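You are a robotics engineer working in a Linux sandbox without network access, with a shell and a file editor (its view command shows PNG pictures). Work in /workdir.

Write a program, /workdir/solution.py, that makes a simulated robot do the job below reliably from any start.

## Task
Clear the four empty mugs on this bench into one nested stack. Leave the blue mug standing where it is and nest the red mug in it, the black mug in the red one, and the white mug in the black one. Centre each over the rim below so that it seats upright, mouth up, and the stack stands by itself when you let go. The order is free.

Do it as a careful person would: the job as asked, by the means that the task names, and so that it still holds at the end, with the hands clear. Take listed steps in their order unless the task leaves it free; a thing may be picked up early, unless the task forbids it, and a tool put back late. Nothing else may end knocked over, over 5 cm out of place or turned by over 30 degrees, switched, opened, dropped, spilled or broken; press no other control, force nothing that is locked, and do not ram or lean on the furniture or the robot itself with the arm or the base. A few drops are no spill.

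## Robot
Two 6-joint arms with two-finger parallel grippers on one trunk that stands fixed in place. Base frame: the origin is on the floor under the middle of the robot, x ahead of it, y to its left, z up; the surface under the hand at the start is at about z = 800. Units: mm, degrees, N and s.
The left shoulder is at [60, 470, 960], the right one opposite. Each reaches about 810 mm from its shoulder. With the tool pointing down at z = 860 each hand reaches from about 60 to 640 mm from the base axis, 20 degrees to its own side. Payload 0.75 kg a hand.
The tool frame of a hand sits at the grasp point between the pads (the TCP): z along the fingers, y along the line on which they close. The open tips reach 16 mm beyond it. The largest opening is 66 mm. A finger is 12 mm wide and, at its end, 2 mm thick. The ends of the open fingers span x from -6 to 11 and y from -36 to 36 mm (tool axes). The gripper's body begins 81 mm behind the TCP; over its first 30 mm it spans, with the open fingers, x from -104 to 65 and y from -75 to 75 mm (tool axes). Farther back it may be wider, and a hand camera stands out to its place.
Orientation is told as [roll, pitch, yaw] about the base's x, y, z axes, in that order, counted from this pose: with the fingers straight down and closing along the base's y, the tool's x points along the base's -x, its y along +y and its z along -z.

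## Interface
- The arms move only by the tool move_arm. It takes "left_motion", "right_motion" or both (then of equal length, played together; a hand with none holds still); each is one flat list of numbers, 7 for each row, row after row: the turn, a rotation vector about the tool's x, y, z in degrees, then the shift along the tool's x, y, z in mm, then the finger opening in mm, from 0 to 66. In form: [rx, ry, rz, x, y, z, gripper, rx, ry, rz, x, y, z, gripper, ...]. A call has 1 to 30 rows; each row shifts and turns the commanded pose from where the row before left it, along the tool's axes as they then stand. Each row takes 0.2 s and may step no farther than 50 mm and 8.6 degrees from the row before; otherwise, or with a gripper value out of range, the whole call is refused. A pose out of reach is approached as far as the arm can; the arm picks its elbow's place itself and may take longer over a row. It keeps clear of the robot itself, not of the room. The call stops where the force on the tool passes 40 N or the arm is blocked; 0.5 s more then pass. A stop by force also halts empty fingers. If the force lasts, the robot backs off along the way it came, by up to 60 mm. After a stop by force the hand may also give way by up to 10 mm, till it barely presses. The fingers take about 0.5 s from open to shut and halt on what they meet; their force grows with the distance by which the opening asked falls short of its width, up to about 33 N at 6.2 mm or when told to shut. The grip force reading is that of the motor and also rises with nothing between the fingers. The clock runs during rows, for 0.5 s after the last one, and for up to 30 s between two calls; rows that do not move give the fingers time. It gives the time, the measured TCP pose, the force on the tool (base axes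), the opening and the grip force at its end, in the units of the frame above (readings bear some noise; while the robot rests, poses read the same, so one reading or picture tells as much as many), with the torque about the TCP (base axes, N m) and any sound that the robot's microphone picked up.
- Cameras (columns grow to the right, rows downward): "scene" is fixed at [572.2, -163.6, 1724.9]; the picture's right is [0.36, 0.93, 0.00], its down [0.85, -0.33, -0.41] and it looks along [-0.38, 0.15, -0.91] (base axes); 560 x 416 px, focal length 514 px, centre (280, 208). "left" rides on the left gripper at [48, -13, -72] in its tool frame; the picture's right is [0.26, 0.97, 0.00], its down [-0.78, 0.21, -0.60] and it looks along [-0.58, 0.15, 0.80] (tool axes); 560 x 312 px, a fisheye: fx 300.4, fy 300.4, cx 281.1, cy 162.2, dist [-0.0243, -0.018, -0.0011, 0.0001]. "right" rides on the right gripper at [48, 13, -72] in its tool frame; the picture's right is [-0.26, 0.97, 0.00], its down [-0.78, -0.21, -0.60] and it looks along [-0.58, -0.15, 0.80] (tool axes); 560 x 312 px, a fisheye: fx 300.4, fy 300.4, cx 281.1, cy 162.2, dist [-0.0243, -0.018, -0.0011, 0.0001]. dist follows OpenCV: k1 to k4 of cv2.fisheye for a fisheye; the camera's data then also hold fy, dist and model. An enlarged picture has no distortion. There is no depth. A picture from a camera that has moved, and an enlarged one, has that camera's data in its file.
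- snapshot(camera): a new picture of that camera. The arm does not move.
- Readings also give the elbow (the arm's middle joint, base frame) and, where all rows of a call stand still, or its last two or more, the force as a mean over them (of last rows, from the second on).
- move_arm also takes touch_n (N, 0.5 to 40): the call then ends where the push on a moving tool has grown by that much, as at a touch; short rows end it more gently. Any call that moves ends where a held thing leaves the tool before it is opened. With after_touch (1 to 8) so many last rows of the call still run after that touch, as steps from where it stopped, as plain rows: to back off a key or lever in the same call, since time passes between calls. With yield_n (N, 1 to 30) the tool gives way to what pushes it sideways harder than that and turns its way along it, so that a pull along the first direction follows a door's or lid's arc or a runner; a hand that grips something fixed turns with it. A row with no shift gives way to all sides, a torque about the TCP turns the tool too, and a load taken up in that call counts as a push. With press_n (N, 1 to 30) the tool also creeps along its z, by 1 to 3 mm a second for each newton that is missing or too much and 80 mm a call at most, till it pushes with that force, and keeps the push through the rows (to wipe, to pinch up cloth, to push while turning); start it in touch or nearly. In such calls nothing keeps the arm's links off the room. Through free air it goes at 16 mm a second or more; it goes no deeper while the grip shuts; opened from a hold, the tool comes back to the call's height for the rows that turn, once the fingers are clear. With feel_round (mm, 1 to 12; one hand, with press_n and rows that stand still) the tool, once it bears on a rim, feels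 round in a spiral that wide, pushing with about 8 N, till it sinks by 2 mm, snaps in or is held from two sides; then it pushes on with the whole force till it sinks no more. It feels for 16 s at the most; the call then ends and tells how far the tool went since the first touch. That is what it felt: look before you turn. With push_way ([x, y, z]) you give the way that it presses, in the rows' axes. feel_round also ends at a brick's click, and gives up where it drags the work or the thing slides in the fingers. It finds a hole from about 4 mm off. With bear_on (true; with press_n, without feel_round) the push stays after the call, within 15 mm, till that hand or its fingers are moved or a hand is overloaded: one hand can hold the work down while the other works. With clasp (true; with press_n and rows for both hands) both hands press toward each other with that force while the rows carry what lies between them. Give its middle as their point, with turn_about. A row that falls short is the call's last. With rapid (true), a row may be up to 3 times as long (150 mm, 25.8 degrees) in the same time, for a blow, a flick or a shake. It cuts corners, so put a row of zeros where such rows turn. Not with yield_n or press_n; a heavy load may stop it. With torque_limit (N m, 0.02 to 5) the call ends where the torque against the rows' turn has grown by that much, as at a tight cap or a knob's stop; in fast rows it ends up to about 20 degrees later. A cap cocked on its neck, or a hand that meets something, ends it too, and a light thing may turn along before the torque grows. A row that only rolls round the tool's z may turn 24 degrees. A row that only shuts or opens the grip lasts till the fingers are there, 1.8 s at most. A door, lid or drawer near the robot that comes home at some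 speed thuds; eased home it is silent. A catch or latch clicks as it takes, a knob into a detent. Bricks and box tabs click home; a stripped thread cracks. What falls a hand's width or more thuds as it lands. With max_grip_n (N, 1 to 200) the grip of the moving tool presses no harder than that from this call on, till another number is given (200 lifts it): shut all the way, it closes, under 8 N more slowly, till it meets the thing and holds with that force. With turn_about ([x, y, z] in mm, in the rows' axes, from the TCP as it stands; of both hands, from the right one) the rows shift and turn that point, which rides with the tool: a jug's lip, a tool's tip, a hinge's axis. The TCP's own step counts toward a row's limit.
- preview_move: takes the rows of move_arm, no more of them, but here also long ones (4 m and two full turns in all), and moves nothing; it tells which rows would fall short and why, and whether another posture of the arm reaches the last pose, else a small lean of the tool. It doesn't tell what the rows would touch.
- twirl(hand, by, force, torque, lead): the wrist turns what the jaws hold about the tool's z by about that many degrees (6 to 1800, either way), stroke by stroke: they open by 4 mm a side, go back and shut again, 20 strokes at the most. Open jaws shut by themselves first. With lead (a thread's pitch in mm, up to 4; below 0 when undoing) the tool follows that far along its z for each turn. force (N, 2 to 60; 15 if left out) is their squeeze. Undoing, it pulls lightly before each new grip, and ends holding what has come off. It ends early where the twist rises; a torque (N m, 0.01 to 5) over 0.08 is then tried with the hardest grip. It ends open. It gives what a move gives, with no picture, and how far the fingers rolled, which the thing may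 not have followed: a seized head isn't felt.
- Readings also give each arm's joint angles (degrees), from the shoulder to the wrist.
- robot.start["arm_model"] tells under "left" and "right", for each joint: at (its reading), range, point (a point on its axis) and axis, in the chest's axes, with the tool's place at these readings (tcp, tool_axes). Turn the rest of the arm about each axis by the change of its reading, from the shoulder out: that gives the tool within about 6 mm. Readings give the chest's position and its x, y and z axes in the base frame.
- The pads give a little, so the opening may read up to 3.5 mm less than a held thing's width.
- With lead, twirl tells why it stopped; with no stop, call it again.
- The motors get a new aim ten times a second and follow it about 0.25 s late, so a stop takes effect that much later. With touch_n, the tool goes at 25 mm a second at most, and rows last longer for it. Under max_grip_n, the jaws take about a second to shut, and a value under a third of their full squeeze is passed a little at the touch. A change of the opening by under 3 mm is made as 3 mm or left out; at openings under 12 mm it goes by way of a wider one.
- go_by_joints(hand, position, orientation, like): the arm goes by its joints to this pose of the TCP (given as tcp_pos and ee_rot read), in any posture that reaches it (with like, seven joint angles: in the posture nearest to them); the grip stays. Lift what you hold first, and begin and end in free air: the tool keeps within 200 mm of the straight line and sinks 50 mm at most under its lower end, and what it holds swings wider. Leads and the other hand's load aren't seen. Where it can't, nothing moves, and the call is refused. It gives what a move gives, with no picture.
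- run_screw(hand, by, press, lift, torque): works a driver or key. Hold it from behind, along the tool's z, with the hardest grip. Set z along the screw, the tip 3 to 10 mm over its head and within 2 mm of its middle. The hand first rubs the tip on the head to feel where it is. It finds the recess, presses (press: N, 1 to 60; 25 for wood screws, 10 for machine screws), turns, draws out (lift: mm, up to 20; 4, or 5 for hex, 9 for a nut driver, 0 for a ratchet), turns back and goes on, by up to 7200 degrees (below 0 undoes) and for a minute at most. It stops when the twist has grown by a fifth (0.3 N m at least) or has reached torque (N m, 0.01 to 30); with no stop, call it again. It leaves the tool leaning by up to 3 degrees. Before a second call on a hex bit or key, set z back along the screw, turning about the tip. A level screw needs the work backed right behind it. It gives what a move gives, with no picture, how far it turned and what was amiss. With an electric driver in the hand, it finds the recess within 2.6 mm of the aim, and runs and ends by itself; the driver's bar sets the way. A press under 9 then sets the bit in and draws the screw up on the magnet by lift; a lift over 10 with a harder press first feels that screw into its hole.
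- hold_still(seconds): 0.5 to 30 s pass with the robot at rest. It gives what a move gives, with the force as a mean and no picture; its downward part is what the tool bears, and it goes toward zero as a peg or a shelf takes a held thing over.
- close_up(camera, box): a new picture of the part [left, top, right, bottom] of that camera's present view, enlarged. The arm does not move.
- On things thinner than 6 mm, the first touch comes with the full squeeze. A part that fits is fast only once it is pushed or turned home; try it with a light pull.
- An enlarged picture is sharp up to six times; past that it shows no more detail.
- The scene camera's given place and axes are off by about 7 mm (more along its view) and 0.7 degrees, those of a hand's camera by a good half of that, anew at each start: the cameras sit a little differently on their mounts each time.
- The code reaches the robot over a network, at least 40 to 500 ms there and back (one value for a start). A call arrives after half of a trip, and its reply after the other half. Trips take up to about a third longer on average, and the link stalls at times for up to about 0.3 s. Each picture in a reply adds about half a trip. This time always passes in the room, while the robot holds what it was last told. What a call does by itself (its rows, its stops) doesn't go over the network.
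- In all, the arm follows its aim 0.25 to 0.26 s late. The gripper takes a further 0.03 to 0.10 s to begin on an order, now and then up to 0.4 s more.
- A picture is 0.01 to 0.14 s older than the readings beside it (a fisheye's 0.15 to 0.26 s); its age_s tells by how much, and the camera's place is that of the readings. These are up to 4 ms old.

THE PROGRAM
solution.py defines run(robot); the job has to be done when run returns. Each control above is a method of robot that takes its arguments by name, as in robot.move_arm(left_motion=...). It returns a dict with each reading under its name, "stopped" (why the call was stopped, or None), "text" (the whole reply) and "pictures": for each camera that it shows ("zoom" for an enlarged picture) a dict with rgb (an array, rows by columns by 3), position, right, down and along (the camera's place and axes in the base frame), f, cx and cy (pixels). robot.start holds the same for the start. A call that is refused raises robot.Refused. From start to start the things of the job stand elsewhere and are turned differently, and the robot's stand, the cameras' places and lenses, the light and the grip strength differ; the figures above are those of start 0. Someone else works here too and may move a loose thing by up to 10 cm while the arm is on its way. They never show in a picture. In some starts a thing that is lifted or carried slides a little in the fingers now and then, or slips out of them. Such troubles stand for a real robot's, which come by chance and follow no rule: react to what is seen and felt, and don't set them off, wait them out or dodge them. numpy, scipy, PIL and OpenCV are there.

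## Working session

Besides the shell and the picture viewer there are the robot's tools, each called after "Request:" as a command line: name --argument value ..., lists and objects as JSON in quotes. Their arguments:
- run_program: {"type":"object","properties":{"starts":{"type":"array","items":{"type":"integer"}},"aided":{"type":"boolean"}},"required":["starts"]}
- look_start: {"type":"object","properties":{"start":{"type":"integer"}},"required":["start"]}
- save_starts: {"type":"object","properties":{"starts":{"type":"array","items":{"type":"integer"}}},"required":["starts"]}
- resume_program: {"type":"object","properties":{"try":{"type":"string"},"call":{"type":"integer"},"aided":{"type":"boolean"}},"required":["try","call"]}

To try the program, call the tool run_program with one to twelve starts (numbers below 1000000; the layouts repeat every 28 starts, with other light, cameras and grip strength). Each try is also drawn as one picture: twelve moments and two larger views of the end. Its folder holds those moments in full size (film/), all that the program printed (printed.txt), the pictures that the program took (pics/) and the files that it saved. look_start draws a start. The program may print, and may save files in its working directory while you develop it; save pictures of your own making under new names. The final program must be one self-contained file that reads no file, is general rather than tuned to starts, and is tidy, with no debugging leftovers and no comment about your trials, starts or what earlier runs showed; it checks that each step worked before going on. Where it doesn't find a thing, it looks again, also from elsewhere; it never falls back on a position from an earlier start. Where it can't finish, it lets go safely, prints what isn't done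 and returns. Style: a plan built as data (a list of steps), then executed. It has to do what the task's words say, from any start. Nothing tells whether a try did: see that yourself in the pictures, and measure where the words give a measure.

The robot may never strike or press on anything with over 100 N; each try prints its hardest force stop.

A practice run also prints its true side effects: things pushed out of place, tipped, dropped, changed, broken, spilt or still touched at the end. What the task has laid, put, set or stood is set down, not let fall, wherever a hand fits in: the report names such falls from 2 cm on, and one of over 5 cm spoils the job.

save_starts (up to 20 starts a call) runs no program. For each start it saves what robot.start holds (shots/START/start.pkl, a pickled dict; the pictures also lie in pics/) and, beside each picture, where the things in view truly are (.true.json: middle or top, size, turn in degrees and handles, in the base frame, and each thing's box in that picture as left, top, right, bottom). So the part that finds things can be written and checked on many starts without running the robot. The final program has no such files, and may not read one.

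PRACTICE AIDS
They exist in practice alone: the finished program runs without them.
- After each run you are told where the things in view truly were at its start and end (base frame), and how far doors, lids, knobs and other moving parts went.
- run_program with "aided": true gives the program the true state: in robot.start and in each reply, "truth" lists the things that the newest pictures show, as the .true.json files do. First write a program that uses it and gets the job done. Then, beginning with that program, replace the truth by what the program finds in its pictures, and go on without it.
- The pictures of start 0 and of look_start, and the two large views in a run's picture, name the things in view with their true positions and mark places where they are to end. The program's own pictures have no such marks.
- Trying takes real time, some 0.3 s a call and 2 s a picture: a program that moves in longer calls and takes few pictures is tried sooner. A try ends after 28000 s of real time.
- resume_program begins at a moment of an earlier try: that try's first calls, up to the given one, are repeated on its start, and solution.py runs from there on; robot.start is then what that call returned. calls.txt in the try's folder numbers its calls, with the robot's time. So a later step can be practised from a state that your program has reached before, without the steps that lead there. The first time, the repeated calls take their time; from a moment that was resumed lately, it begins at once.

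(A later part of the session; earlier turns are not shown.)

```bash
cd /workdir; cat parts/30_plan.py
```

```text
# ---------------------------------------------------------------- planning

# By the hand's lean: how far the TCP lies ahead of the mug's axis, aside of it and below the rim.
# A leaning finger spans a chord of the mouth, which has to be short and centred.
PINCHES = {-45: (-3.5, 35.2, 6.5), -30: (-3.5, 36.0, 12.0), 15: (5.0, 37.3, 12.0),
           25: (5.0, 36.8, 12.0), 35: (6.5, 36.0, 10.5), 45: (7.5, 35.2, 8.0), 55: (6.0, 35.2, 2.0)}
GRIP_OPENING = 42.0
LEANS = (15.0, 25.0, 35.0, 45.0)                # the hand leans back to reach far and high
RIGHTING_LEANS = (-45.0, -30.0, 25.0, 35.0, 45.0, 55.0)         # for a fallen mug
SETTLED_LEAN = 20.0                             # a mug that slides turns till no more lean is left
HEADINGS = np.arange(-180.0, 180.0, 10.0)
LIFT = 60.0                                     # takes the fingers off a rim
POISE = 38.0                                    # leaves their tips just short of it
CARRY = 32.0                                    # a mug travels this low over the bench
PUSH_HEIGHT = BENCH + 48.0                      # the fingertips pass over a fallen mug's handle
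OVER_FALLEN = 80.0                              # from there, this takes them clear of the mug
CLUTTER = (560.0, 970.0)                        # equipment may stand beyond this x, up to this z
# Right of a y, tall equipment is known to take the room beyond an x and up to a z.
EQUIPMENT = np.array([(520.0, -390.0, 875.0), (594.0, -260.0, 950.0)])
DECK = (170.0, 865.0)                           # the robot's own deck reaches to this x and z
BRINK = 360.0                                   # short of this x, a mug might roll off the bench
HOVER = 45.0                                    # gap over the stack before the camera steers
ASIDE = 100.0                                   # a mug waits there while the stack is measured


@dataclass
class Grasp:
    """A pinch on the rim: by which arm, leaning how far, on which side of the mug."""
    arm: Arm
    lean: float
    side: int

    def slid(self, share):
        """The grasp when the mug has turned in the fingers by a share of what it may."""
        settled = np.clip(self.lean, -SETTLED_LEAN, SETTLED_LEAN)
        return replace(self, lean=self.lean + share * (settled - self.lean))

    def pose(self, rim, heading):
        axes = spin(2, heading) @ spin(1, -self.lean) @ TOOL_DOWN
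        ahead, aside, depth = (np.interp(self.lean, list(PINCHES), column)
                               for column in zip(*PINCHES.values()))
        offset = ahead * level(heading) + self.side * aside * axes[..., 1] - depth * UP
        tipped = turn_onto(UP, rim.axis)
        return Pose(rim.centre + offset @ tipped.T, tipped @ axes)

    def look_pose(self, rim, heading):
        """A pose short of the rim from which the hand's camera sees all of it."""
        back = LIFT * UP - np.interp(self.lean, (-55, 15, 55), (-62, 26, 56)) * level(heading)
        return self.pose(rim, heading).shifted(back @ turn_onto(UP, rim.axis).T)

    @property
    def aside(self):
        return np.array([0.0, math.copysign(ASIDE, self.arm.shoulder[1]), 0.0])

    def wait_pose(self, rim, heading):
        return self.pose(rim, heading).shifted(HOVER * UP + self.aside)

    def held(self, tool):
        """The rim, if it sits in the fingers as meant."""
        meant = self.pose(Rim(np.zeros(3), UP), 0.0)
        turn = tool.axes @ meant.axes.T
        return Rim(tool.place - turn @ meant.place, turn @ UP)

    def as_seen(self, view, tool, white):
        """The grasp with the lean that the hand's own camera shows, if it shows the rim."""
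        best, least = self, 0.3
        for lean, slide in itertools.product(np.arange(-45.0, 56.0, 10.0), (0.0, 8.0)):
            guess = replace(self, lean=lean).held(tool)
            guess.centre -= slide * guess.axis
            rim = fit_rim(view, guess, white, reach=6.0)
            x, y, z = rim.axis @ tool.axes
            if (rim.seen > least and abs(y) < 0.2 and angle_between(rim.axis, guess.axis) < 15
                    and np.linalg.norm(rim.centre - guess.centre) < 22):
                best, least = replace(self, lean=math.degrees(math.atan2(-x, -z))), rim.seen
        return best

    def load(self, handle):
        """Balls round the held mug in the tool's frame, as gripped and as it may slide."""
        mug = Mug(Rim(np.zeros(3), UP), handle)
        balls = mug.balls()
        tools = (grasp.pose(mug.rim, 0.0) for grasp in (self, self.slid(1.0)))
        return np.vstack([np.hstack([(balls[:, :3] - tool.place) @ tool.axes, balls[:, 3:]])
                          for tool in tools])


@dataclass
class Transfer:
    """How a mug gets from its place to a goal, and the posture of the arm that watches."""
    cost: float
    grasp: Grasp
    pick_heading: float
    goal: Rim
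    goal_heading: float
    watch_posture: np.ndarray | None

    def moved(self, mug):
        return Mug(Rim(self.goal.centre, UP), mug.handle + self.goal_heading - self.pick_heading)


def gap_between(balls, others):
    """The least gap from each set of balls to another set."""
    apart = np.linalg.norm(balls[..., :, None, :3] - others[:, :3], axis=-1)
    return (apart - balls[..., 3:] - others[:, 3]).min(axis=(-1, -2))


def over_bench(balls):
    """The least gap from each set of balls down to the bench or to the robot's deck."""
    x, z = balls[..., 0] - balls[..., 3], balls[..., 2] - balls[..., 3]
    return np.minimum(z - BENCH, np.maximum(x - DECK[0], z - DECK[1])).min(axis=-1)


def body_gap(balls, mug):
    """The least gap from each set of balls to a mug's body."""
    local = (balls[..., :3] - mug.middle) @ turn_onto(UP, mug.rim.axis)
    out = np.linalg.norm(local[..., :2], axis=-1) - MUG_RADIUS
    over = np.abs(local[..., 2]) - MUG_HEIGHT / 2
    outside = np.hypot(np.maximum(out, 0), np.maximum(over, 0))
    return (outside + np.minimum(np.maximum(out, over), 0) - balls[..., 3]).min(axis=-1)


def room(balls, mugs):
    """The least gap from each set of balls to the tall equipment, the mugs and their handles."""
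    outside = ((balls[..., None, :3] - EQUIPMENT) * [-1, 1, 1]).max(axis=-1) - balls[..., 3:]
    gap = outside.min(axis=(-1, -2)) + 10
    for mug in mugs:
        gap = np.min([gap, body_gap(balls, mug), gap_between(balls, mug.handle_balls())], axis=0)
    return gap


def trespass(balls):
    """How deep each set of balls reaches in among the equipment at the back of the bench."""
    depth = np.minimum(balls[..., 0] - CLUTTER[0], CLUTTER[1] - balls[..., 2]) + balls[..., 3]
    return np.maximum(depth.max(axis=-1), 0)


def strain(joints):
    """Cost of a posture: it grows toward the joints' limits and is infinite beyond them."""
    spare = np.minimum(joints - JOINT_LOW, JOINT_HIGH - joints)
    cost = 3 * np.exp(-np.maximum(spare, 0) / [10, 8, 12, 20, 8, 15]).sum(axis=-1)
    return np.where(spare.min(axis=-1) > 0, cost, np.inf)


def crowding(gap, least):
    """Cost of a gap: it grows as the gap shrinks and is infinite below the least."""
    return np.where(gap > least, 3 * np.exp(-np.maximum(gap - least, 0) / 15), np.inf)


def reach_costs(arm, poses, mugs, opening=GRIP_OPENING):
    """For each heading, the cost of the worst of these tool poses."""
    joints = np.array([arm.solve(pose) for pose in poses])
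    balls = arm.balls(joints, opening)
    gap = np.minimum(room(balls, mugs), over_bench(balls) + 10)
    return (strain(joints) + crowding(gap, 18.0) + trespass(balls) / 20).max(axis=0)


def pick_costs(grasp, mug, others):
    pose = grasp.pose(mug.rim, HEADINGS)
    poses = [pose, pose.shifted(LIFT * UP), pose.shifted(POISE * mug.rim.axis),
             grasp.look_pose(mug.rim, HEADINGS)]
    off_handle = np.abs(wrap(HEADINGS + 90 * grasp.side - mug.handle))
    return reach_costs(grasp.arm, poses, others) + crowding(off_handle, 50.0) / 2


def place_costs(grasp, goal, others, handle):
    """For each heading, the cost of standing a mug at a goal; `handle` counts from the heading."""
    pose = grasp.pose(goal, HEADINGS)
    poses = [pose, pose.shifted(LIFT * UP), grasp.slid(0.4).pose(goal, HEADINGS)]
    handles = np.array([Mug(goal, heading + handle).handle_balls() for heading in HEADINGS])
    beside = [mug for mug in others if mug.middle[2] > goal.foot[2]]
    return (reach_costs(grasp.arm, poses, others) + crowding(room(handles, beside), 20.0)
            + max(BRINK - goal.centre[0], 0) / 40)


def hidden_share(eyes, points, balls, size):
    """For each eye, the share of the points hidden by the balls, scaled by `size`."""
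    rays = points - eyes[:, None]
    length = np.linalg.norm(rays, axis=-1, keepdims=True)
    to_ball = balls[..., :3] - eyes[:, None]
    along = np.clip((rays / length) @ np.swapaxes(to_ball, -1, -2), 0, length)
    miss = np.sum(to_ball ** 2, axis=-1)[:, None] - 2 * along * (
        (rays / length) @ np.swapaxes(to_ball, -1, -2)) + along ** 2
    return np.any(miss < (size * balls[..., None, :, 3]) ** 2, axis=-1).mean(axis=1)


def plan_watch(watcher, grasp, load, heading, goal, mugs):
    """Cost and joints of the best posture from which to watch a rim come down to its goal."""
    centre = goal.centre
    azimuth, dip, distance, roll = (v.ravel() for v in np.meshgrid(
        np.arange(-165.0, 180.0, 15.0), (38.0, 45.0, 52.0), (240.0, 280.0, 320.0),
        np.arange(-150.0, 151.0, 30.0)))
    joints = watcher.solve(watcher.aimed(centre, azimuth, dip, distance, roll))
    cost = strain(joints) / 2 + np.abs(dip - 45) / 15 + (distance - 240) / 80 + np.abs(roll) / 200
    joints, cost = joints[np.isfinite(cost)], cost[np.isfinite(cost)]
    if not len(cost):
        return np.inf, None
    balls = watcher.balls(joints, OPEN)
    eyes = watcher.tool(joints).carry(watcher.camera.place[None])[:, 0]
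    seat = grasp.pose(goal, heading)
    seated, raised, waiting = (
        grasp.arm.balls(grasp.arm.solve(pose), GRIP_OPENING, held) for pose, held in (
            (seat, ()), (seat.shifted(LIFT * UP), ()), (grasp.wait_pose(goal, heading), load)))
    cost += crowding(gap_between(balls, np.vstack([seated, raised, waiting])), 45.0)
    cost += crowding(room(balls, mugs), 40.0) + trespass(balls) / 20
    rim = centre + GLAZE_RADIUS * spokes(UP, 36)
    rims = np.vstack([rim - PITCH * UP, rim, rim + HOVER * UP])
    cost += 20 * hidden_share(eyes, rim, seated, 0.85)
    cost += 20 * hidden_share(eyes, rim - PITCH * UP, waiting, 1.2)
    cost += 25 * hidden_share(eyes, rims, balls[:, :2 * len(FINGER_BALLS)], 1.3)
    return cost.min(), joints[np.argmin(cost)]


def plan_lookout(arm, target, mugs):
    """Joints that point a hand's camera at a target from well above the mugs, or None."""
    azimuth, dip, distance, roll = (v.ravel() for v in np.meshgrid(
        np.arange(-90.0, 91.0, 15.0), (45.0, 55.0, 65.0), (280.0, 380.0),
        np.arange(-150.0, 181.0, 30.0)))
    joints = arm.solve(arm.aimed(target, azimuth, dip, distance, roll))
    balls = arm.balls(joints, OPEN)
    cost = (strain(joints) + crowding(room(balls, mugs), 50.0) + crowding(over_bench(balls), 190.0)
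            - distance / 25)
    return joints[np.argmin(cost)] if np.isfinite(cost.min()) else None


def plan_transfer(arms, mug, others, goal, failed, watched):
    """The best way to take a mug to a goal, or None; grasps that have failed count as worse."""
    options = []
    leans = RIGHTING_LEANS if mug.tilt > FALLEN else LEANS
    for (arm, other), lean, side in itertools.product((arms, arms[::-1]), leans, (1, -1)):
        grasp = Grasp(arm, lean, side)
        pick = pick_costs(grasp, mug, others)
        pick_heading = HEADINGS[np.argmin(pick)]
        place = place_costs(grasp, goal, others, mug.handle - pick_heading)
        cost = pick.min() + abs(lean) / 15 + 2 * failed.count(grasp)
        options += [(cost + place[k], grasp, other, pick_heading, HEADINGS[k])
                    for k in np.argsort(place)[:5]]
    best = None
    for cost, grasp, other, pick_heading, goal_heading in sorted(options, key=lambda o: o[0]):
        limit = best.cost if best else np.inf
        if cost >= limit:
            break
        extra, posture = 0.0, None
        if watched:
            load = grasp.load(mug.handle - pick_heading)
            extra, posture = plan_watch(other, grasp, load, goal_heading, goal, others)
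        if cost + extra < limit:
            best = Transfer(cost + extra, grasp, pick_heading, goal, goal_heading, posture)
    return best


def righting_cost(arms, mug, others):
    """Cost of the easiest grasp of a fallen mug."""
    return min(pick_costs(Grasp(*choice), mug, others).min()
               for choice in itertools.product(arms, RIGHTING_LEANS, (1, -1)))


def pushes(arms, mug, others, front):
    """The ways for shut fingers to push a fallen mug: cost, outcome, arm and poses of each.

    Pushed sideways near one end, it swings about the other; pushed on an end, it slides.
    It has to stay behind x = `front`.
    """
    tight = min(room(mug.balls(), others) - 4, 12.0)
    headings, leans, twists = (v.ravel() for v in np.meshgrid(
        HEADINGS[::2], (5.0, 20.0, 35.0, 50.0), np.arange(0.0, 360.0, 60.0)))
    axes = spin(2, headings) @ spin(1, -leans) @ TOOL_DOWN @ spin(2, twists)
    for end, sense in itertools.product((1, -1), (1, -1, 0)):
        out = end * level(azimuth_of(mug.rim.axis))
        way = sense * np.cross(UP, out) if sense else -out
        pivot = np.array([*mug.middle[:2], PUSH_HEIGHT]) - 30 * out
        lever = 57 * out - (MUG_RADIUS + 8) * way if sense else 86 * out
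        places = [pivot + lever - 25 * way + rise * UP for rise in (OVER_FALLEN, 0.0)]
        over, beside = (Pose(place, axes) for place in places)
        costs = np.array([reach_costs(arm, [over, beside], others, 0.0) + crowding(
            body_gap(arm.balls(arm.solve(beside), 0.0), mug), 10.0 if sense else 20.0)
            for arm in arms])
        for stroke in np.arange(0.0, 91.0, 15.0):
            slide = stroke * way * (sense == 0)
            pushed = mug.pushed(pivot, sense * stroke, slide)
            places.append(pivot + spin(2, sense * stroke) @ lever + slide)
            ends = [Pose(places[-1] + rise * UP, axes) for rise in (0.0, OVER_FALLEN)]
            costs = np.maximum(costs, [reach_costs(arm, ends, others, 0.0) for arm in arms])
            if (costs.min() == np.inf or room(pushed.balls(), others) < tight
                    or trespass(pushed.balls()) > max(trespass(mug.balls()) + 10, 30)
                    or pushed.middle[0] < min(front, mug.middle[0] - 5)):
                break
            if stroke >= 30:
                k, j = np.unravel_index(np.argmin(costs + leans / 20), costs.shape)
                yield (costs[k, j] + stroke / 45, pushed, arms[k],
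                       [Pose(place, axes[j]) for place in places])


def plan_push(arms, mug, others, front):
    """Arm and poses of the first of the fewest pushes that make a fallen mug graspable, or None."""
    states, tried = [(0.0, mug, None)], [mug]
    for _ in range(6):
        reached = [(cost + more, pushed, first or push) for cost, state, first in states
                   for more, pushed, *push in pushes(arms, state, others, front)]
        states, options = [], []
        for cost, pushed, first in sorted(reached, key=lambda state: state[0]):
            if len(states) < 20 and all(pushed.distance(other) > 28 for other in tried):
                tried.append(pushed)
                states.append((cost, pushed, first))
                grasps = [righting_cost(arms, pushed.pushed(pushed.middle, by), others)
                          for by in (-10, 10)]
                if min(grasps) < np.inf:
                    options.append((cost + np.minimum(grasps, 25).mean(), first))
        if options:
            return min(options, key=lambda option: option[0])[1]
    return None


def free_spots(arms, spots, mugs):
    """Rims of a mug on free places between known spots, those that both arms reach best first."""
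    places = np.concatenate([np.linspace(a, b, 9)[:, :2] for a in spots for b in spots])
    places = np.unique(np.round(places / 20) * 20, axis=0)
    free = np.min([np.linalg.norm(places - mug.middle[:2], axis=1) for mug in mugs], axis=0)
    far = np.max([np.linalg.norm(places - arm.shoulder[:2], axis=1) for arm in arms], axis=0)
    order = np.argsort(far - np.minimum(free, 160))
    chosen = spaced(places[order][free[order] > 125], 35.0)[:16]
    return [Rim(np.array([*place, LEVELS[0]]), UP) for place in chosen]


def rate_routes(arm, corners, mugs, other_arm):
    """Costs of routes through joint waypoints; infinite for one that may touch something."""
    path = np.concatenate([np.linspace(corners[:, k], corners[:, k + 1], 8, axis=1)
                           for k in range(corners.shape[1] - 1)], axis=1)
    balls = arm.balls(path, arm.opening, arm.load)
    other_balls = other_arm.balls(other_arm.joints, other_arm.opening, other_arm.load)
    gap = np.min([room(balls, mugs), over_bench(balls) + 30,
                  gap_between(balls, other_balls) - 15], axis=0)
    tools = arm.tool(path)
    # Near its ends a route may be as tight as they are.
    from_ends = np.linalg.norm(tools.place[:, :, None] - tools.place[:, None, [0, -1]], axis=-1)
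    end_gaps = gap[:, None, [0, -1]]
    wanted = np.minimum((end_gaps + 0.25 * from_ends).min(axis=-1), 55.0)
    least = np.minimum((end_gaps + 0.05 * from_ends).min(axis=-1) - 8, 22.0)
    outside = np.maximum(JOINT_LOW - corners, corners - JOINT_HIGH)[:, 1:-1].max(axis=(1, 2))
    stretch = np.maximum(STRETCHED - corners[:, 1:-1, 2], 0).max(axis=1)
    cost = (np.abs(np.diff(path, axis=1)).max(axis=2).sum(axis=1)
            + 20 * np.maximum(outside, 0) + stretch ** 2 / 2
            + 8 * np.maximum(wanted - gap, 0).max(axis=1) + 4 * trespass(balls).max(axis=1))
    if len(arm.load):                           # keep it upright, low and off the bench's edge
        steps = np.linalg.norm(np.diff(tools.place, axis=1), axis=-1)
        tilt = np.degrees(np.arccos(np.clip((tools.axes @ arm.load_axis)[..., 2], -1, 1)))
        x, _, z = np.moveaxis(tools.carry(arm.load[:1, :3])[:, :, 0], -1, 0)
        nearer = np.maximum(np.minimum(x[:, :1], x[:, -1:]) - x, 0)
        cost += np.sum(steps * (tilt / 40 + (z - LEVELS[0]) / 150 + nearer / 40)[:, 1:], axis=1)
    return cost + 1e4 * np.maximum(least - gap, 0).max(axis=1), np.all(gap >= least, axis=1)


def plan_route(arm, goal, mugs, other_arm):
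    """Joint waypoints to a posture, clear of the mugs and the other arm: a random search."""
    rng = np.random.default_rng(arm.routes)
    arm.routes += 1
    count, vias = 160, 3
    start, end = arm.pose.place, arm.tool(goal).place
    share = np.sort(rng.uniform(0, 1, (count, vias, 1)), axis=1)
    place = start + share * (end - start)
    if len(arm.load):
        place[:count // 2, :2, 2], place[:count // 2, 2, 2] = min(start[2], end[2]), end[2]
    place += rng.uniform([-130, -130, 0], [90, 130, 230], (count, 1, 3)) * rng.uniform(
        0, 1, (count, 1, 3)) ** [1, 1, 2]
    share[0, :, 0] = np.linspace(0, 1, vias + 2)[1:-1]
    place[0] = arm.tool(arm.joints + share[0] * (goal - arm.joints)).place
    for scatter in (50.0, 30.0, 15.0, 0.0):
        axes = arm.tool(arm.joints + share * (goal - arm.joints)).axes
        if len(arm.load):
            axes = turn_onto(axes @ arm.load_axis, UP) @ axes
        ends = [np.broadcast_to(joints, (count, 1, 6)) for joints in (arm.joints, goal)]
        corners = np.concatenate([ends[0], arm.solve(Pose(place, axes)), ends[1]], axis=1)
        cost, clear = rate_routes(arm, corners, mugs, other_arm)
        best = np.argmin(cost)
        if clear[best] and cost[best] < np.abs(goal - arm.joints).max() + 25:
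            break
        vary = rng.normal(0, scatter, (count, vias, 4))
        vary *= rng.uniform(0, 1, vary.shape) < 0.5
        vary[0] = 0
        place, share = place[best] + vary[..., :3], np.clip(share[best] + vary[..., 3:] / 300, 0, 1)
    if not clear[best]:
        raise Setback(f"there is no clear way for the {arm.side} arm")
    return list(corners[best, 1:])
```

```bash
cd /workdir; cat parts/20_arm.py; cat parts/15_mugs.py
```

```text
# ---------------------------------------------------------------- arms

OPEN = 66.0
TOOL_DOWN = np.diag([-1.0, 1.0, -1.0])
# Waist, shoulder, elbow, forearm roll, wrist pitch, wrist roll.  Plans keep within these limits,
# which leave room for corrections before an end stop, the stretched elbow or the straight wrist.
JOINT_LOW = np.array([-120.0, -75.0, 40.0, -120.0, 16.0, -160.0])
JOINT_HIGH = np.array([120.0, 60.0, 155.0, 120.0, 114.0, 160.0])
STRETCHED = 60.0                                # below this elbow angle, friction may read as 40 N
LEAST_FOLD = 47.0                               # below this one, it often does
# A moving joint trails its command by its sag plus, against the motion, its friction.
JOINT_SAG = np.array([0.0, -0.4, 0.0, 0.0, -0.1, 0.0])
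JOINT_FRICTION = np.array([0.17, 0.95, 0.5, 0.3, 0.35, 0.3])
JOINT_NEAR = np.array([0.03, 0.04, 0.05, 0.15, 0.12, 0.2])
# The gripper as balls in the tool's frame; a finger's y counts from the face of its pad.
FINGER_BALLS = [(1, 2, 9, 7), (2, 6, -12, 11), (3, 14, -38, 18), (0, 22, -66, 24)]
HAND_BALLS = [(0, -50, -105, 30), (0, 0, -105, 30), (0, 50, -105, 30), (-75, 0, -102, 34),
              (0, 0, -145, 38), (0, 0, -195, 40)]
# The corners of a finger's outline, as the hand's own camera sees it.
FINGER_OUTLINE = np.array([[14.5, 15.9, -18], [7.8, 0.5, 16], [-1.8, 0.1, 16], [-18.4, 4.1, -35]])


@dataclass
class Pose:
    """Place and axes of a tool; both may hold a whole batch."""
    place: np.ndarray
    axes: np.ndarray

    def shifted(self, by):
        return Pose(self.place + by, self.axes)

    def turned(self, turn, pivot):
        return Pose(pivot + turn @ (self.place - pivot), turn @ self.axes)

    def carry(self, points):
        """Points given in the tool's frame, in the base frame."""
        return self.place[..., None, :] + points @ np.swapaxes(self.axes, -1, -2)


def between(a, b, step, turn):
    """Even steps from pose a up to pose b, none longer than `step` or `turn`."""
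    swing = Rotation.from_matrix(a.axes.T @ b.axes).as_rotvec()
    count = math.ceil(max(np.linalg.norm(b.place - a.place) / step,
                          np.degrees(np.linalg.norm(swing)) / turn, 1.0))
    return [Pose(a.place + share * (b.place - a.place),
                 a.axes @ Rotation.from_rotvec(share * swing).as_matrix())
            for share in np.linspace(0, 1, count + 1)[1:]]


def mount_error(view, tool, opening):
    """How far a hand's camera lies off its given place in the tool's frame, by its fingers."""
    shade = cv2.GaussianBlur(np.sqrt(view.rgb.max(axis=2)), (0, 0), 1.6)
    slope = np.stack(np.gradient(shade)[::-1], axis=-1)
    slope /= np.linalg.norm(slope, axis=-1, keepdims=True) + 0.25
    edges = [np.linspace(a, b, count) + [0, opening / 2, 0]
             for (a, b), count in zip(itertools.pairwise(FINGER_OUTLINE), (14, 7, 16))]
    points, normals = [], []
    for edge, sign in itertools.product(edges, (1, -1)):
        along = np.gradient(view.project(tool.carry(edge * [1, sign, 1])), axis=0)
        points += list(edge[1:-1] * [1, sign, 1])
        normals += list(sign * unit(along)[1:-1, ::-1] * [-1, 1])
    best = np.zeros(3)
    for steps in (np.arange(-14.0, 15.0), np.arange(-0.9, 1.0, 0.3)):
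        errors = best + np.array(list(itertools.product(steps, repeat=3)))
        pixels = view.project(tool.carry(np.array(points) - errors[:, None]))
        fit = np.sum(view.sample(slope, pixels) * normals, axis=-1).mean(axis=1)
        best = errors[np.argmax(fit)]
    return best if fit.max() > 0.55 else None


class Arm:
    """Kinematics of one arm, and moves that make up for the friction in its joints."""

    def __init__(self, robot, side):
        self.robot, self.side = robot, side
        start = robot.start
        model = start["arm_model"][side]
        shoulder, elbow, wrist = (np.array(model["point"][i]) for i in (1, 3, 5))
        self.shoulder = shoulder + start["chest position"]
        self.upper, self.fore, self.hand = (
            np.linalg.norm(b - a) for a, b in itertools.pairwise(
                (shoulder, elbow, wrist, np.array(model["tcp"]))))
        self.bend = angle_between(UP, elbow - shoulder) * np.sign(
            np.cross(UP, elbow - shoulder) @ model["axis"][1]) - model["at"][1]
        self.range = np.delete(model["range"], 2, axis=0).T + [[1.0], [-1.0]]
        self.read(start)
        self.command = self.pose
        self.opening = OPEN
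        self.routes = 0                         # planned so far: each search takes a new seed
        self.load = ()                          # balls round what it holds, in the tool's frame
        self.sag, self.friction, self.way = JOINT_SAG, JOINT_FRICTION, np.zeros(6)
        camera = View(start["pictures"][side])
        self.camera = Pose(self.pose.axes.T @ (camera.eye - self.pose.place),
                           self.pose.axes.T @ camera.axes.T)
        self.mount = mount_error(camera, self.pose, self.width)

    @property
    def load_axis(self):
        return unit(self.load[0, :3] - self.load[1, :3])

    def read(self, reply):
        turn = Rotation.from_euler("xyz", reply[f"{self.side}_ee_rot"], degrees=True)
        self.pose = Pose(np.array(reply[f"{self.side}_tcp_pos"], float),
                         turn.as_matrix() @ TOOL_DOWN)
        self.joints = self.solve(self.pose)
        self.width = reply[f"{self.side}_width"]

    def links(self, joints):
        """Elbow, wrist and tool pose for joint angles."""
        waist, lift, fold, roll, pitch, twist = np.moveaxis(joints, -1, 0)
        base = spin(2, waist)
        fore = base @ spin(1, lift + fold)
        axes = fore @ spin(2, roll) @ spin(1, pitch) @ spin(2, twist)
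        elbow = self.shoulder + self.upper * (base @ spin(1, lift + self.bend))[..., 2]
        wrist = elbow + self.fore * fore[..., 2]
        return elbow, wrist, Pose(wrist + self.hand * axes[..., 2], axes)

    def tool(self, joints):
        return self.links(joints)[2]

    def balls(self, joints, opening, load=()):
        """Balls (x, y, z, radius) that cover the fingers, the hand, a load and the forearm."""
        elbow, wrist, tool = self.links(joints)
        fingers = [(x, sign * (opening / 2 + y), z, r)
                   for x, y, z, r in FINGER_BALLS for sign in (1, -1)]
        hand = np.array([*fingers, *HAND_BALLS, (*self.camera.place, 20.0), *load])
        forearm = np.stack([wrist + t * (elbow - wrist) for t in (0.2, 0.45, 0.7, 1.0)], axis=-2)
        centres = np.concatenate([tool.carry(hand[:, :3]), forearm], axis=-2)
        radii = np.concatenate([hand[:, 3], [38.0, 38.0, 38.0, 50.0]])
        return np.concatenate([centres, np.broadcast_to(radii[:, None], centres[..., :1].shape)],
                              axis=-1)

    def solve(self, pose):
        """Joint angles for a tool pose; out of reach, those of the arm nearly stretched."""
        x, y, z = np.moveaxis(pose.place - self.hand * pose.axes[..., 2] - self.shoulder, -1, 0)
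        cosine = (x * x + y * y + z * z - self.upper ** 2 - self.fore ** 2) / (
            2 * self.upper * self.fore)
        knee = np.arccos(np.clip(cosine, -1, 0.975))
        waist = np.degrees(np.arctan2(y, x))
        lift = np.degrees(np.arctan2(np.hypot(x, y), z) - np.arctan2(
            self.fore * np.sin(knee), self.upper + self.fore * np.cos(knee))) - self.bend
        fold = np.degrees(knee) + self.bend
        m = np.swapaxes(spin(2, waist) @ spin(1, lift + fold), -1, -2) @ pose.axes
        wrist = np.degrees([np.arctan2(m[..., 1, 2], m[..., 0, 2]),
                            np.arccos(np.clip(m[..., 2, 2], -1, 1)),
                            np.arctan2(m[..., 2, 1], -m[..., 2, 0])])
        return np.stack([waist, lift, fold, *wrist], axis=-1)

    def follow(self, poses):
        """Send the command through the poses, one row each unless a step is too long for that.

        Returns False if a stretched arm was stopped by what may be its own friction.
        """
        stops = [self.command]
        for pose in poses:
            stops += between(stops[-1], pose, 45.0, 8.0)
        rows = [[*Rotation.from_matrix(a.axes.T @ b.axes).as_rotvec(degrees=True),
                 *(a.axes.T @ (b.place - a.place)), self.opening]
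                for a, b in itertools.pairwise(stops)]
        for first in range(0, len(rows), 30):
            motion = [float(v) for row in rows[first:first + 30] for v in row]
            reply = self.robot.move_arm(**{f"{self.side}_motion": motion})
            self.read(reply)
            if reply["stopped"]:
                self.command = self.pose
                if "force" in reply["stopped"] and self.joints[2] < STRETCHED:
                    return False
                raise Setback(f"the {self.side} arm was stopped ({reply['stopped']})")
            if "out of reach" in reply["text"]:
                self.command = self.pose
                self.robot.go_by_joints(hand=self.side, position=reply[f"{self.side}_tcp_pos"],
                                        orientation=reply[f"{self.side}_ee_rot"],
                                        like=reply[f"{self.side}_joint angles"])
                raise Setback(f"the {self.side} arm fell short")
            self.command = stops[min(first + 30, len(rows))]
        return True

    def trace(self, path):
        """Take the joints along a path, leading each by its sag and friction, and learn those."""
        before = anchor = self.joints
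        lead = self.solve(self.command) - before
        way, commands = np.zeros(6), []
        for joints in path:
            due = np.abs(joints - anchor) > JOINT_NEAR
            way = np.where(due, np.sign(joints - anchor), way)
            anchor = np.where(due, joints, anchor)
            lead = np.where(way != 0, self.sag + way * self.friction, lead)
            commands.append(np.clip(np.where(way != 0, joints, anchor) + lead, *self.range))
        if not self.follow([self.tool(q) for q in commands + commands[-1:]]):
            return
        stuck = (np.abs(self.joints - before) < JOINT_NEAR / 2) & (
            way * (path[-1] - self.joints) > JOINT_NEAR)
        trail = commands[-1] - self.joints + 0.1 * way * stuck
        if np.abs(self.joints - before).max() < 20:
            turned = way * self.way < 0
            self.friction = np.clip(self.friction + turned * way * (trail - lead) / 2,
                                    0.4 * JOINT_FRICTION, 1.8 * JOINT_FRICTION)
        self.sag = np.where(way != 0, np.clip(trail - way * self.friction, -2.0, 2.0), self.sag)
        self.way = np.where(way != 0, way, self.way)

    def travel(self, waypoints, pace=30.0):
        """Move smoothly through joint waypoints, at most `pace` mm a row."""
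        if not len(self.load):
            self.sag = JOINT_SAG
        corners = np.array([self.joints, *waypoints])
        path = np.concatenate([corners[:1]] + [np.linspace(a, b, 41)[1:]
                                               for a, b in itertools.pairwise(corners)])
        tools = self.tool(path)
        turns = Rotation.from_matrix(tools.axes)
        effort = np.max([np.linalg.norm(np.diff(tools.place, axis=0), axis=1) / pace,
                         np.degrees((turns[:-1].inv() * turns[1:]).magnitude()) / (0.2 * pace),
                         np.abs(np.diff(path, axis=0)).max(axis=1) / (0.3 * pace)], axis=0)
        done = np.concatenate([[0.0], np.cumsum(effort + 1e-9)])
        count = math.ceil(done[-1]) + 3
        speed = np.minimum(np.minimum(np.arange(1, count + 1), np.arange(count, 0, -1)), 4)
        marks = np.cumsum(speed) / speed.sum() * done[-1]
        self.trace(np.stack([np.interp(marks, done, column) for column in path.T], axis=1))

    def glide(self, target, pace=8.0):
        """Move the tool along a straight line."""
        self.trace([self.solve(pose) for pose in between(self.pose, target, pace, 2.0)])

    def settle(self, target, near, blocked=np.inf):
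        """Glide to a pose until the readings agree with it; returns the distance left.

        If a glide ends farther off than `blocked`, the hand does not push on.
        """
        for _ in range(4):
            self.glide(target)
            turn = Rotation.from_matrix(self.pose.axes.T @ target.axes).magnitude()
            left = np.linalg.norm(target.place - self.pose.place)
            if left > blocked or (left < near and math.degrees(turn) < 0.7 * near):
                break
        return left

    def grip(self, opening):
        self.opening = opening
        still = [0.0] * 6 + [opening]
        reply = self.robot.move_arm(**{f"{self.side}_motion": still * 4})
        self.read(reply)
        if reply["stopped"]:
            self.command = self.pose
            raise Setback(f"the {self.side} hand was stopped ({reply['stopped']})")

    def lean_into_reach(self, pose, pivot):
        """Lean a pose back about a point as far as the arm needs; also returns that angle."""
        for angle in range(30):
            leaned = pose.turned(pose.axes @ spin(1, -angle) @ pose.axes.T, pivot)
            if self.solve(leaned)[2] > LEAST_FOLD:
                break
        return leaned, angle

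    def look(self):
        picture = self.robot.snapshot(camera=self.side)["pictures"][self.side]
        if self.mount is None:
            self.mount = mount_error(View(picture), self.pose, self.width)
        return View(picture, 0.0 if self.mount is None else self.pose.axes @ self.mount)

    def aimed(self, target, azimuth, dip, distance, roll):
        """Tool pose that puts the target in the middle of this hand's picture."""
        camera = spin(2, azimuth) @ spin(1, 90.0 + dip) @ spin(2, 90.0 + roll)
        axes = camera @ self.camera.axes.T
        place = target - np.asarray(distance)[..., None] * camera[..., 2] - axes @ self.camera.place
        return Pose(place, axes)


def close_up(robot, camera, view, points, margin):
    """An enlarged picture of the points, with a margin in mm round them; None if out of view."""
    points = np.atleast_2d(points)
    pixels, border = view.project(points), margin * view.scale(points.mean(axis=0))
    if not view.shows(pixels).all():
        return None
    low = np.maximum(pixels.min(axis=0) - border, 0)
    high = np.minimum(pixels.max(axis=0) + border, view.pale.shape[::-1])
    reply = robot.close_up(camera=camera, box=[float(v) for v in (*low, *high)])
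    return View(reply["pictures"]["zoom"], view.off)


def colour_of(view, rim):
    """The colour of the glaze round a rim, judged against the pale lining beside it."""
    rim = fit_rim(view, rim, white=False, tilt_doubt=1.0)
    radial = spokes(rim.axis, 72)
    facing = radial @ unit(view.eye - rim.centre)

    def ring(offset, where):
        pixels = view.project(rim.centre + (GLAZE_RADIUS + offset) * radial[where])
        return np.median(view.sample(view.rgb, pixels), axis=0) + 1.0

    flanks = np.abs(facing) < 0.3
    lining = ring(-1.4, flanks)
    red, green, blue = ring(1.0, facing > -0.1) / lining
    if red > 1.7 * green:
        return "red"
    if blue > 1.4 * red:
        return "blue"
    if facing.max() > 0.6:
        wall = rim.centre + GLAZE_RADIUS * radial[facing > 0.6 * facing.max()] - 30 * rim.axis
        shade = np.median(view.sample(view.pale, view.project(wall))) / lining.min()
        return "white" if shade > 0.1 else "black"
    hollow = ring(-6.5, flanks).min()
    broad_lip = ring(-3.3, flanks).min() - hollow > 0.4 * (lining.min() - hollow)
    return "white" if broad_lip else "black"


def find_rim(view, guess, colour, handle, spread, tilt):
    """The best seen rim near a guess, or None."""
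    if view is None:
        return None
    white = colour == "white"

    def best_of(rims):
        return max(rims, key=lambda rim: rim.seen * (
            np.linalg.norm(rim.centre - guess.centre) < 1.5 * spread + 10
            and angle_between(rim.axis, guess.axis) < tilt + 20))

    rim = best_of(fit_rim(view, start, white, handle)
                  for start in (guess, *rim_guesses(view, guess, white, spread, tilt)))
    least = 0.42 if angle_between(guess.axis, UP) > FALLEN else 0.5    # a fallen lip is in shade
    nothing = Rim(guess.centre, guess.axis, least)
    rim = best_of([nothing, rim, *(fit_rim(view, rim, white, handle, muted=side)
                                   for side in spokes(rim.axis, 6))])
    return None if rim is nothing else rim


def handle_azimuth(view, rim, colour):
    """The direction in which the handle's arch shows both its edges and the mug's colour."""
    turns = np.arange(0.0, 360.0, 2.0)
    tipped = turn_onto(UP, rim.axis)
    out, aside = (level(turns + by)[:, None] @ tipped.T for by in (0, 90))
    arch = rim.centre + HANDLE_ARCH[:, :1] * out - HANDLE_ARCH[:, 1:] * rim.axis
    along = unit(np.gradient(arch, axis=1))
    across = unit(np.cross(along, view.eye - arch))
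    sideways = np.sum(across * aside, axis=-1, keepdims=True)
    half_width = np.sqrt(4.5 ** 2 + (7.0 ** 2 - 4.5 ** 2) * sideways ** 2)
    shade = np.log(cv2.GaussianBlur(view.rgb, (0, 0), 0.8) + 15)

    def edge(sign):
        offsets = np.arange(-2.4, 2.5, 0.6)[:, None, None, None]
        strip = view.sample(shade, view.project(arch + sign * (half_width + offsets) * across))
        step = np.linalg.norm(strip[2:] - strip[:-2], axis=-1).max(axis=0)
        return (step / (step + 0.25)).mean(axis=1)

    tint = np.exp(view.sample(shade, view.project(arch)).mean(axis=1) @ TINTS[colour])
    return float(turns[np.argmax(gaussian_filter1d(edge(1) * edge(-1) * tint, 1.0, mode="wrap"))])


def bench_grid(height, cell):
    """Points in rows and columns over the part of the bench where a mug may be."""
    xs, ys = np.meshgrid(np.arange(170, 700, cell), np.arange(-560, 560, cell), indexing="ij")
    return np.dstack([xs, ys, np.full_like(xs, height)])


def level_rims(view, heights):
    """Level pale rings at about these heights over the bench, the best seen first."""
    cell = 2.0
    around = np.stack(np.meshgrid(*[np.arange(-23, 24) * cell] * 2, indexing="ij"), axis=-1)
    radius = np.linalg.norm(around, axis=-1, keepdims=True) + 1e-6
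    kernel = -around / radius * np.exp(-0.5 * ((radius - GLAZE_RADIUS - 1) / 1.2) ** 2)
    kernel /= np.linalg.norm(kernel, axis=-1).sum()
    found = []
    for height in heights:
        grid = bench_grid(height, cell)
        pixels = view.project(grid)
        plan = cv2.GaussianBlur(np.sqrt(view.sample(view.pale, pixels)), (0, 0), 0.6)
        slope = np.stack(np.gradient(plan), axis=-1) * view.shows(pixels)[..., None]
        slope /= np.linalg.norm(slope, axis=-1, keepdims=True) + 0.4
        score = sum(cv2.filter2D(slope[..., k], -1, kernel[..., k]) for k in (0, 1))
        for i, j in zip(*np.nonzero((score == maximum_filter(score, 15)) & (score > 0.17))):
            found.append((score[i, j], grid[i, j]))
    fits = [fit_rim(view, Rim(place, UP), white=False, tilt_doubt=3.0)
            for _, place in sorted(found, key=lambda f: -f[0])[:8 * len(heights)]]
    fits = sorted((rim for rim in fits if rim.seen > 0.5), key=lambda rim: -rim.seen)
    return spaced(fits, 60.0, key=lambda rim: rim.centre * [1.7, 1.7, 1.0])
```

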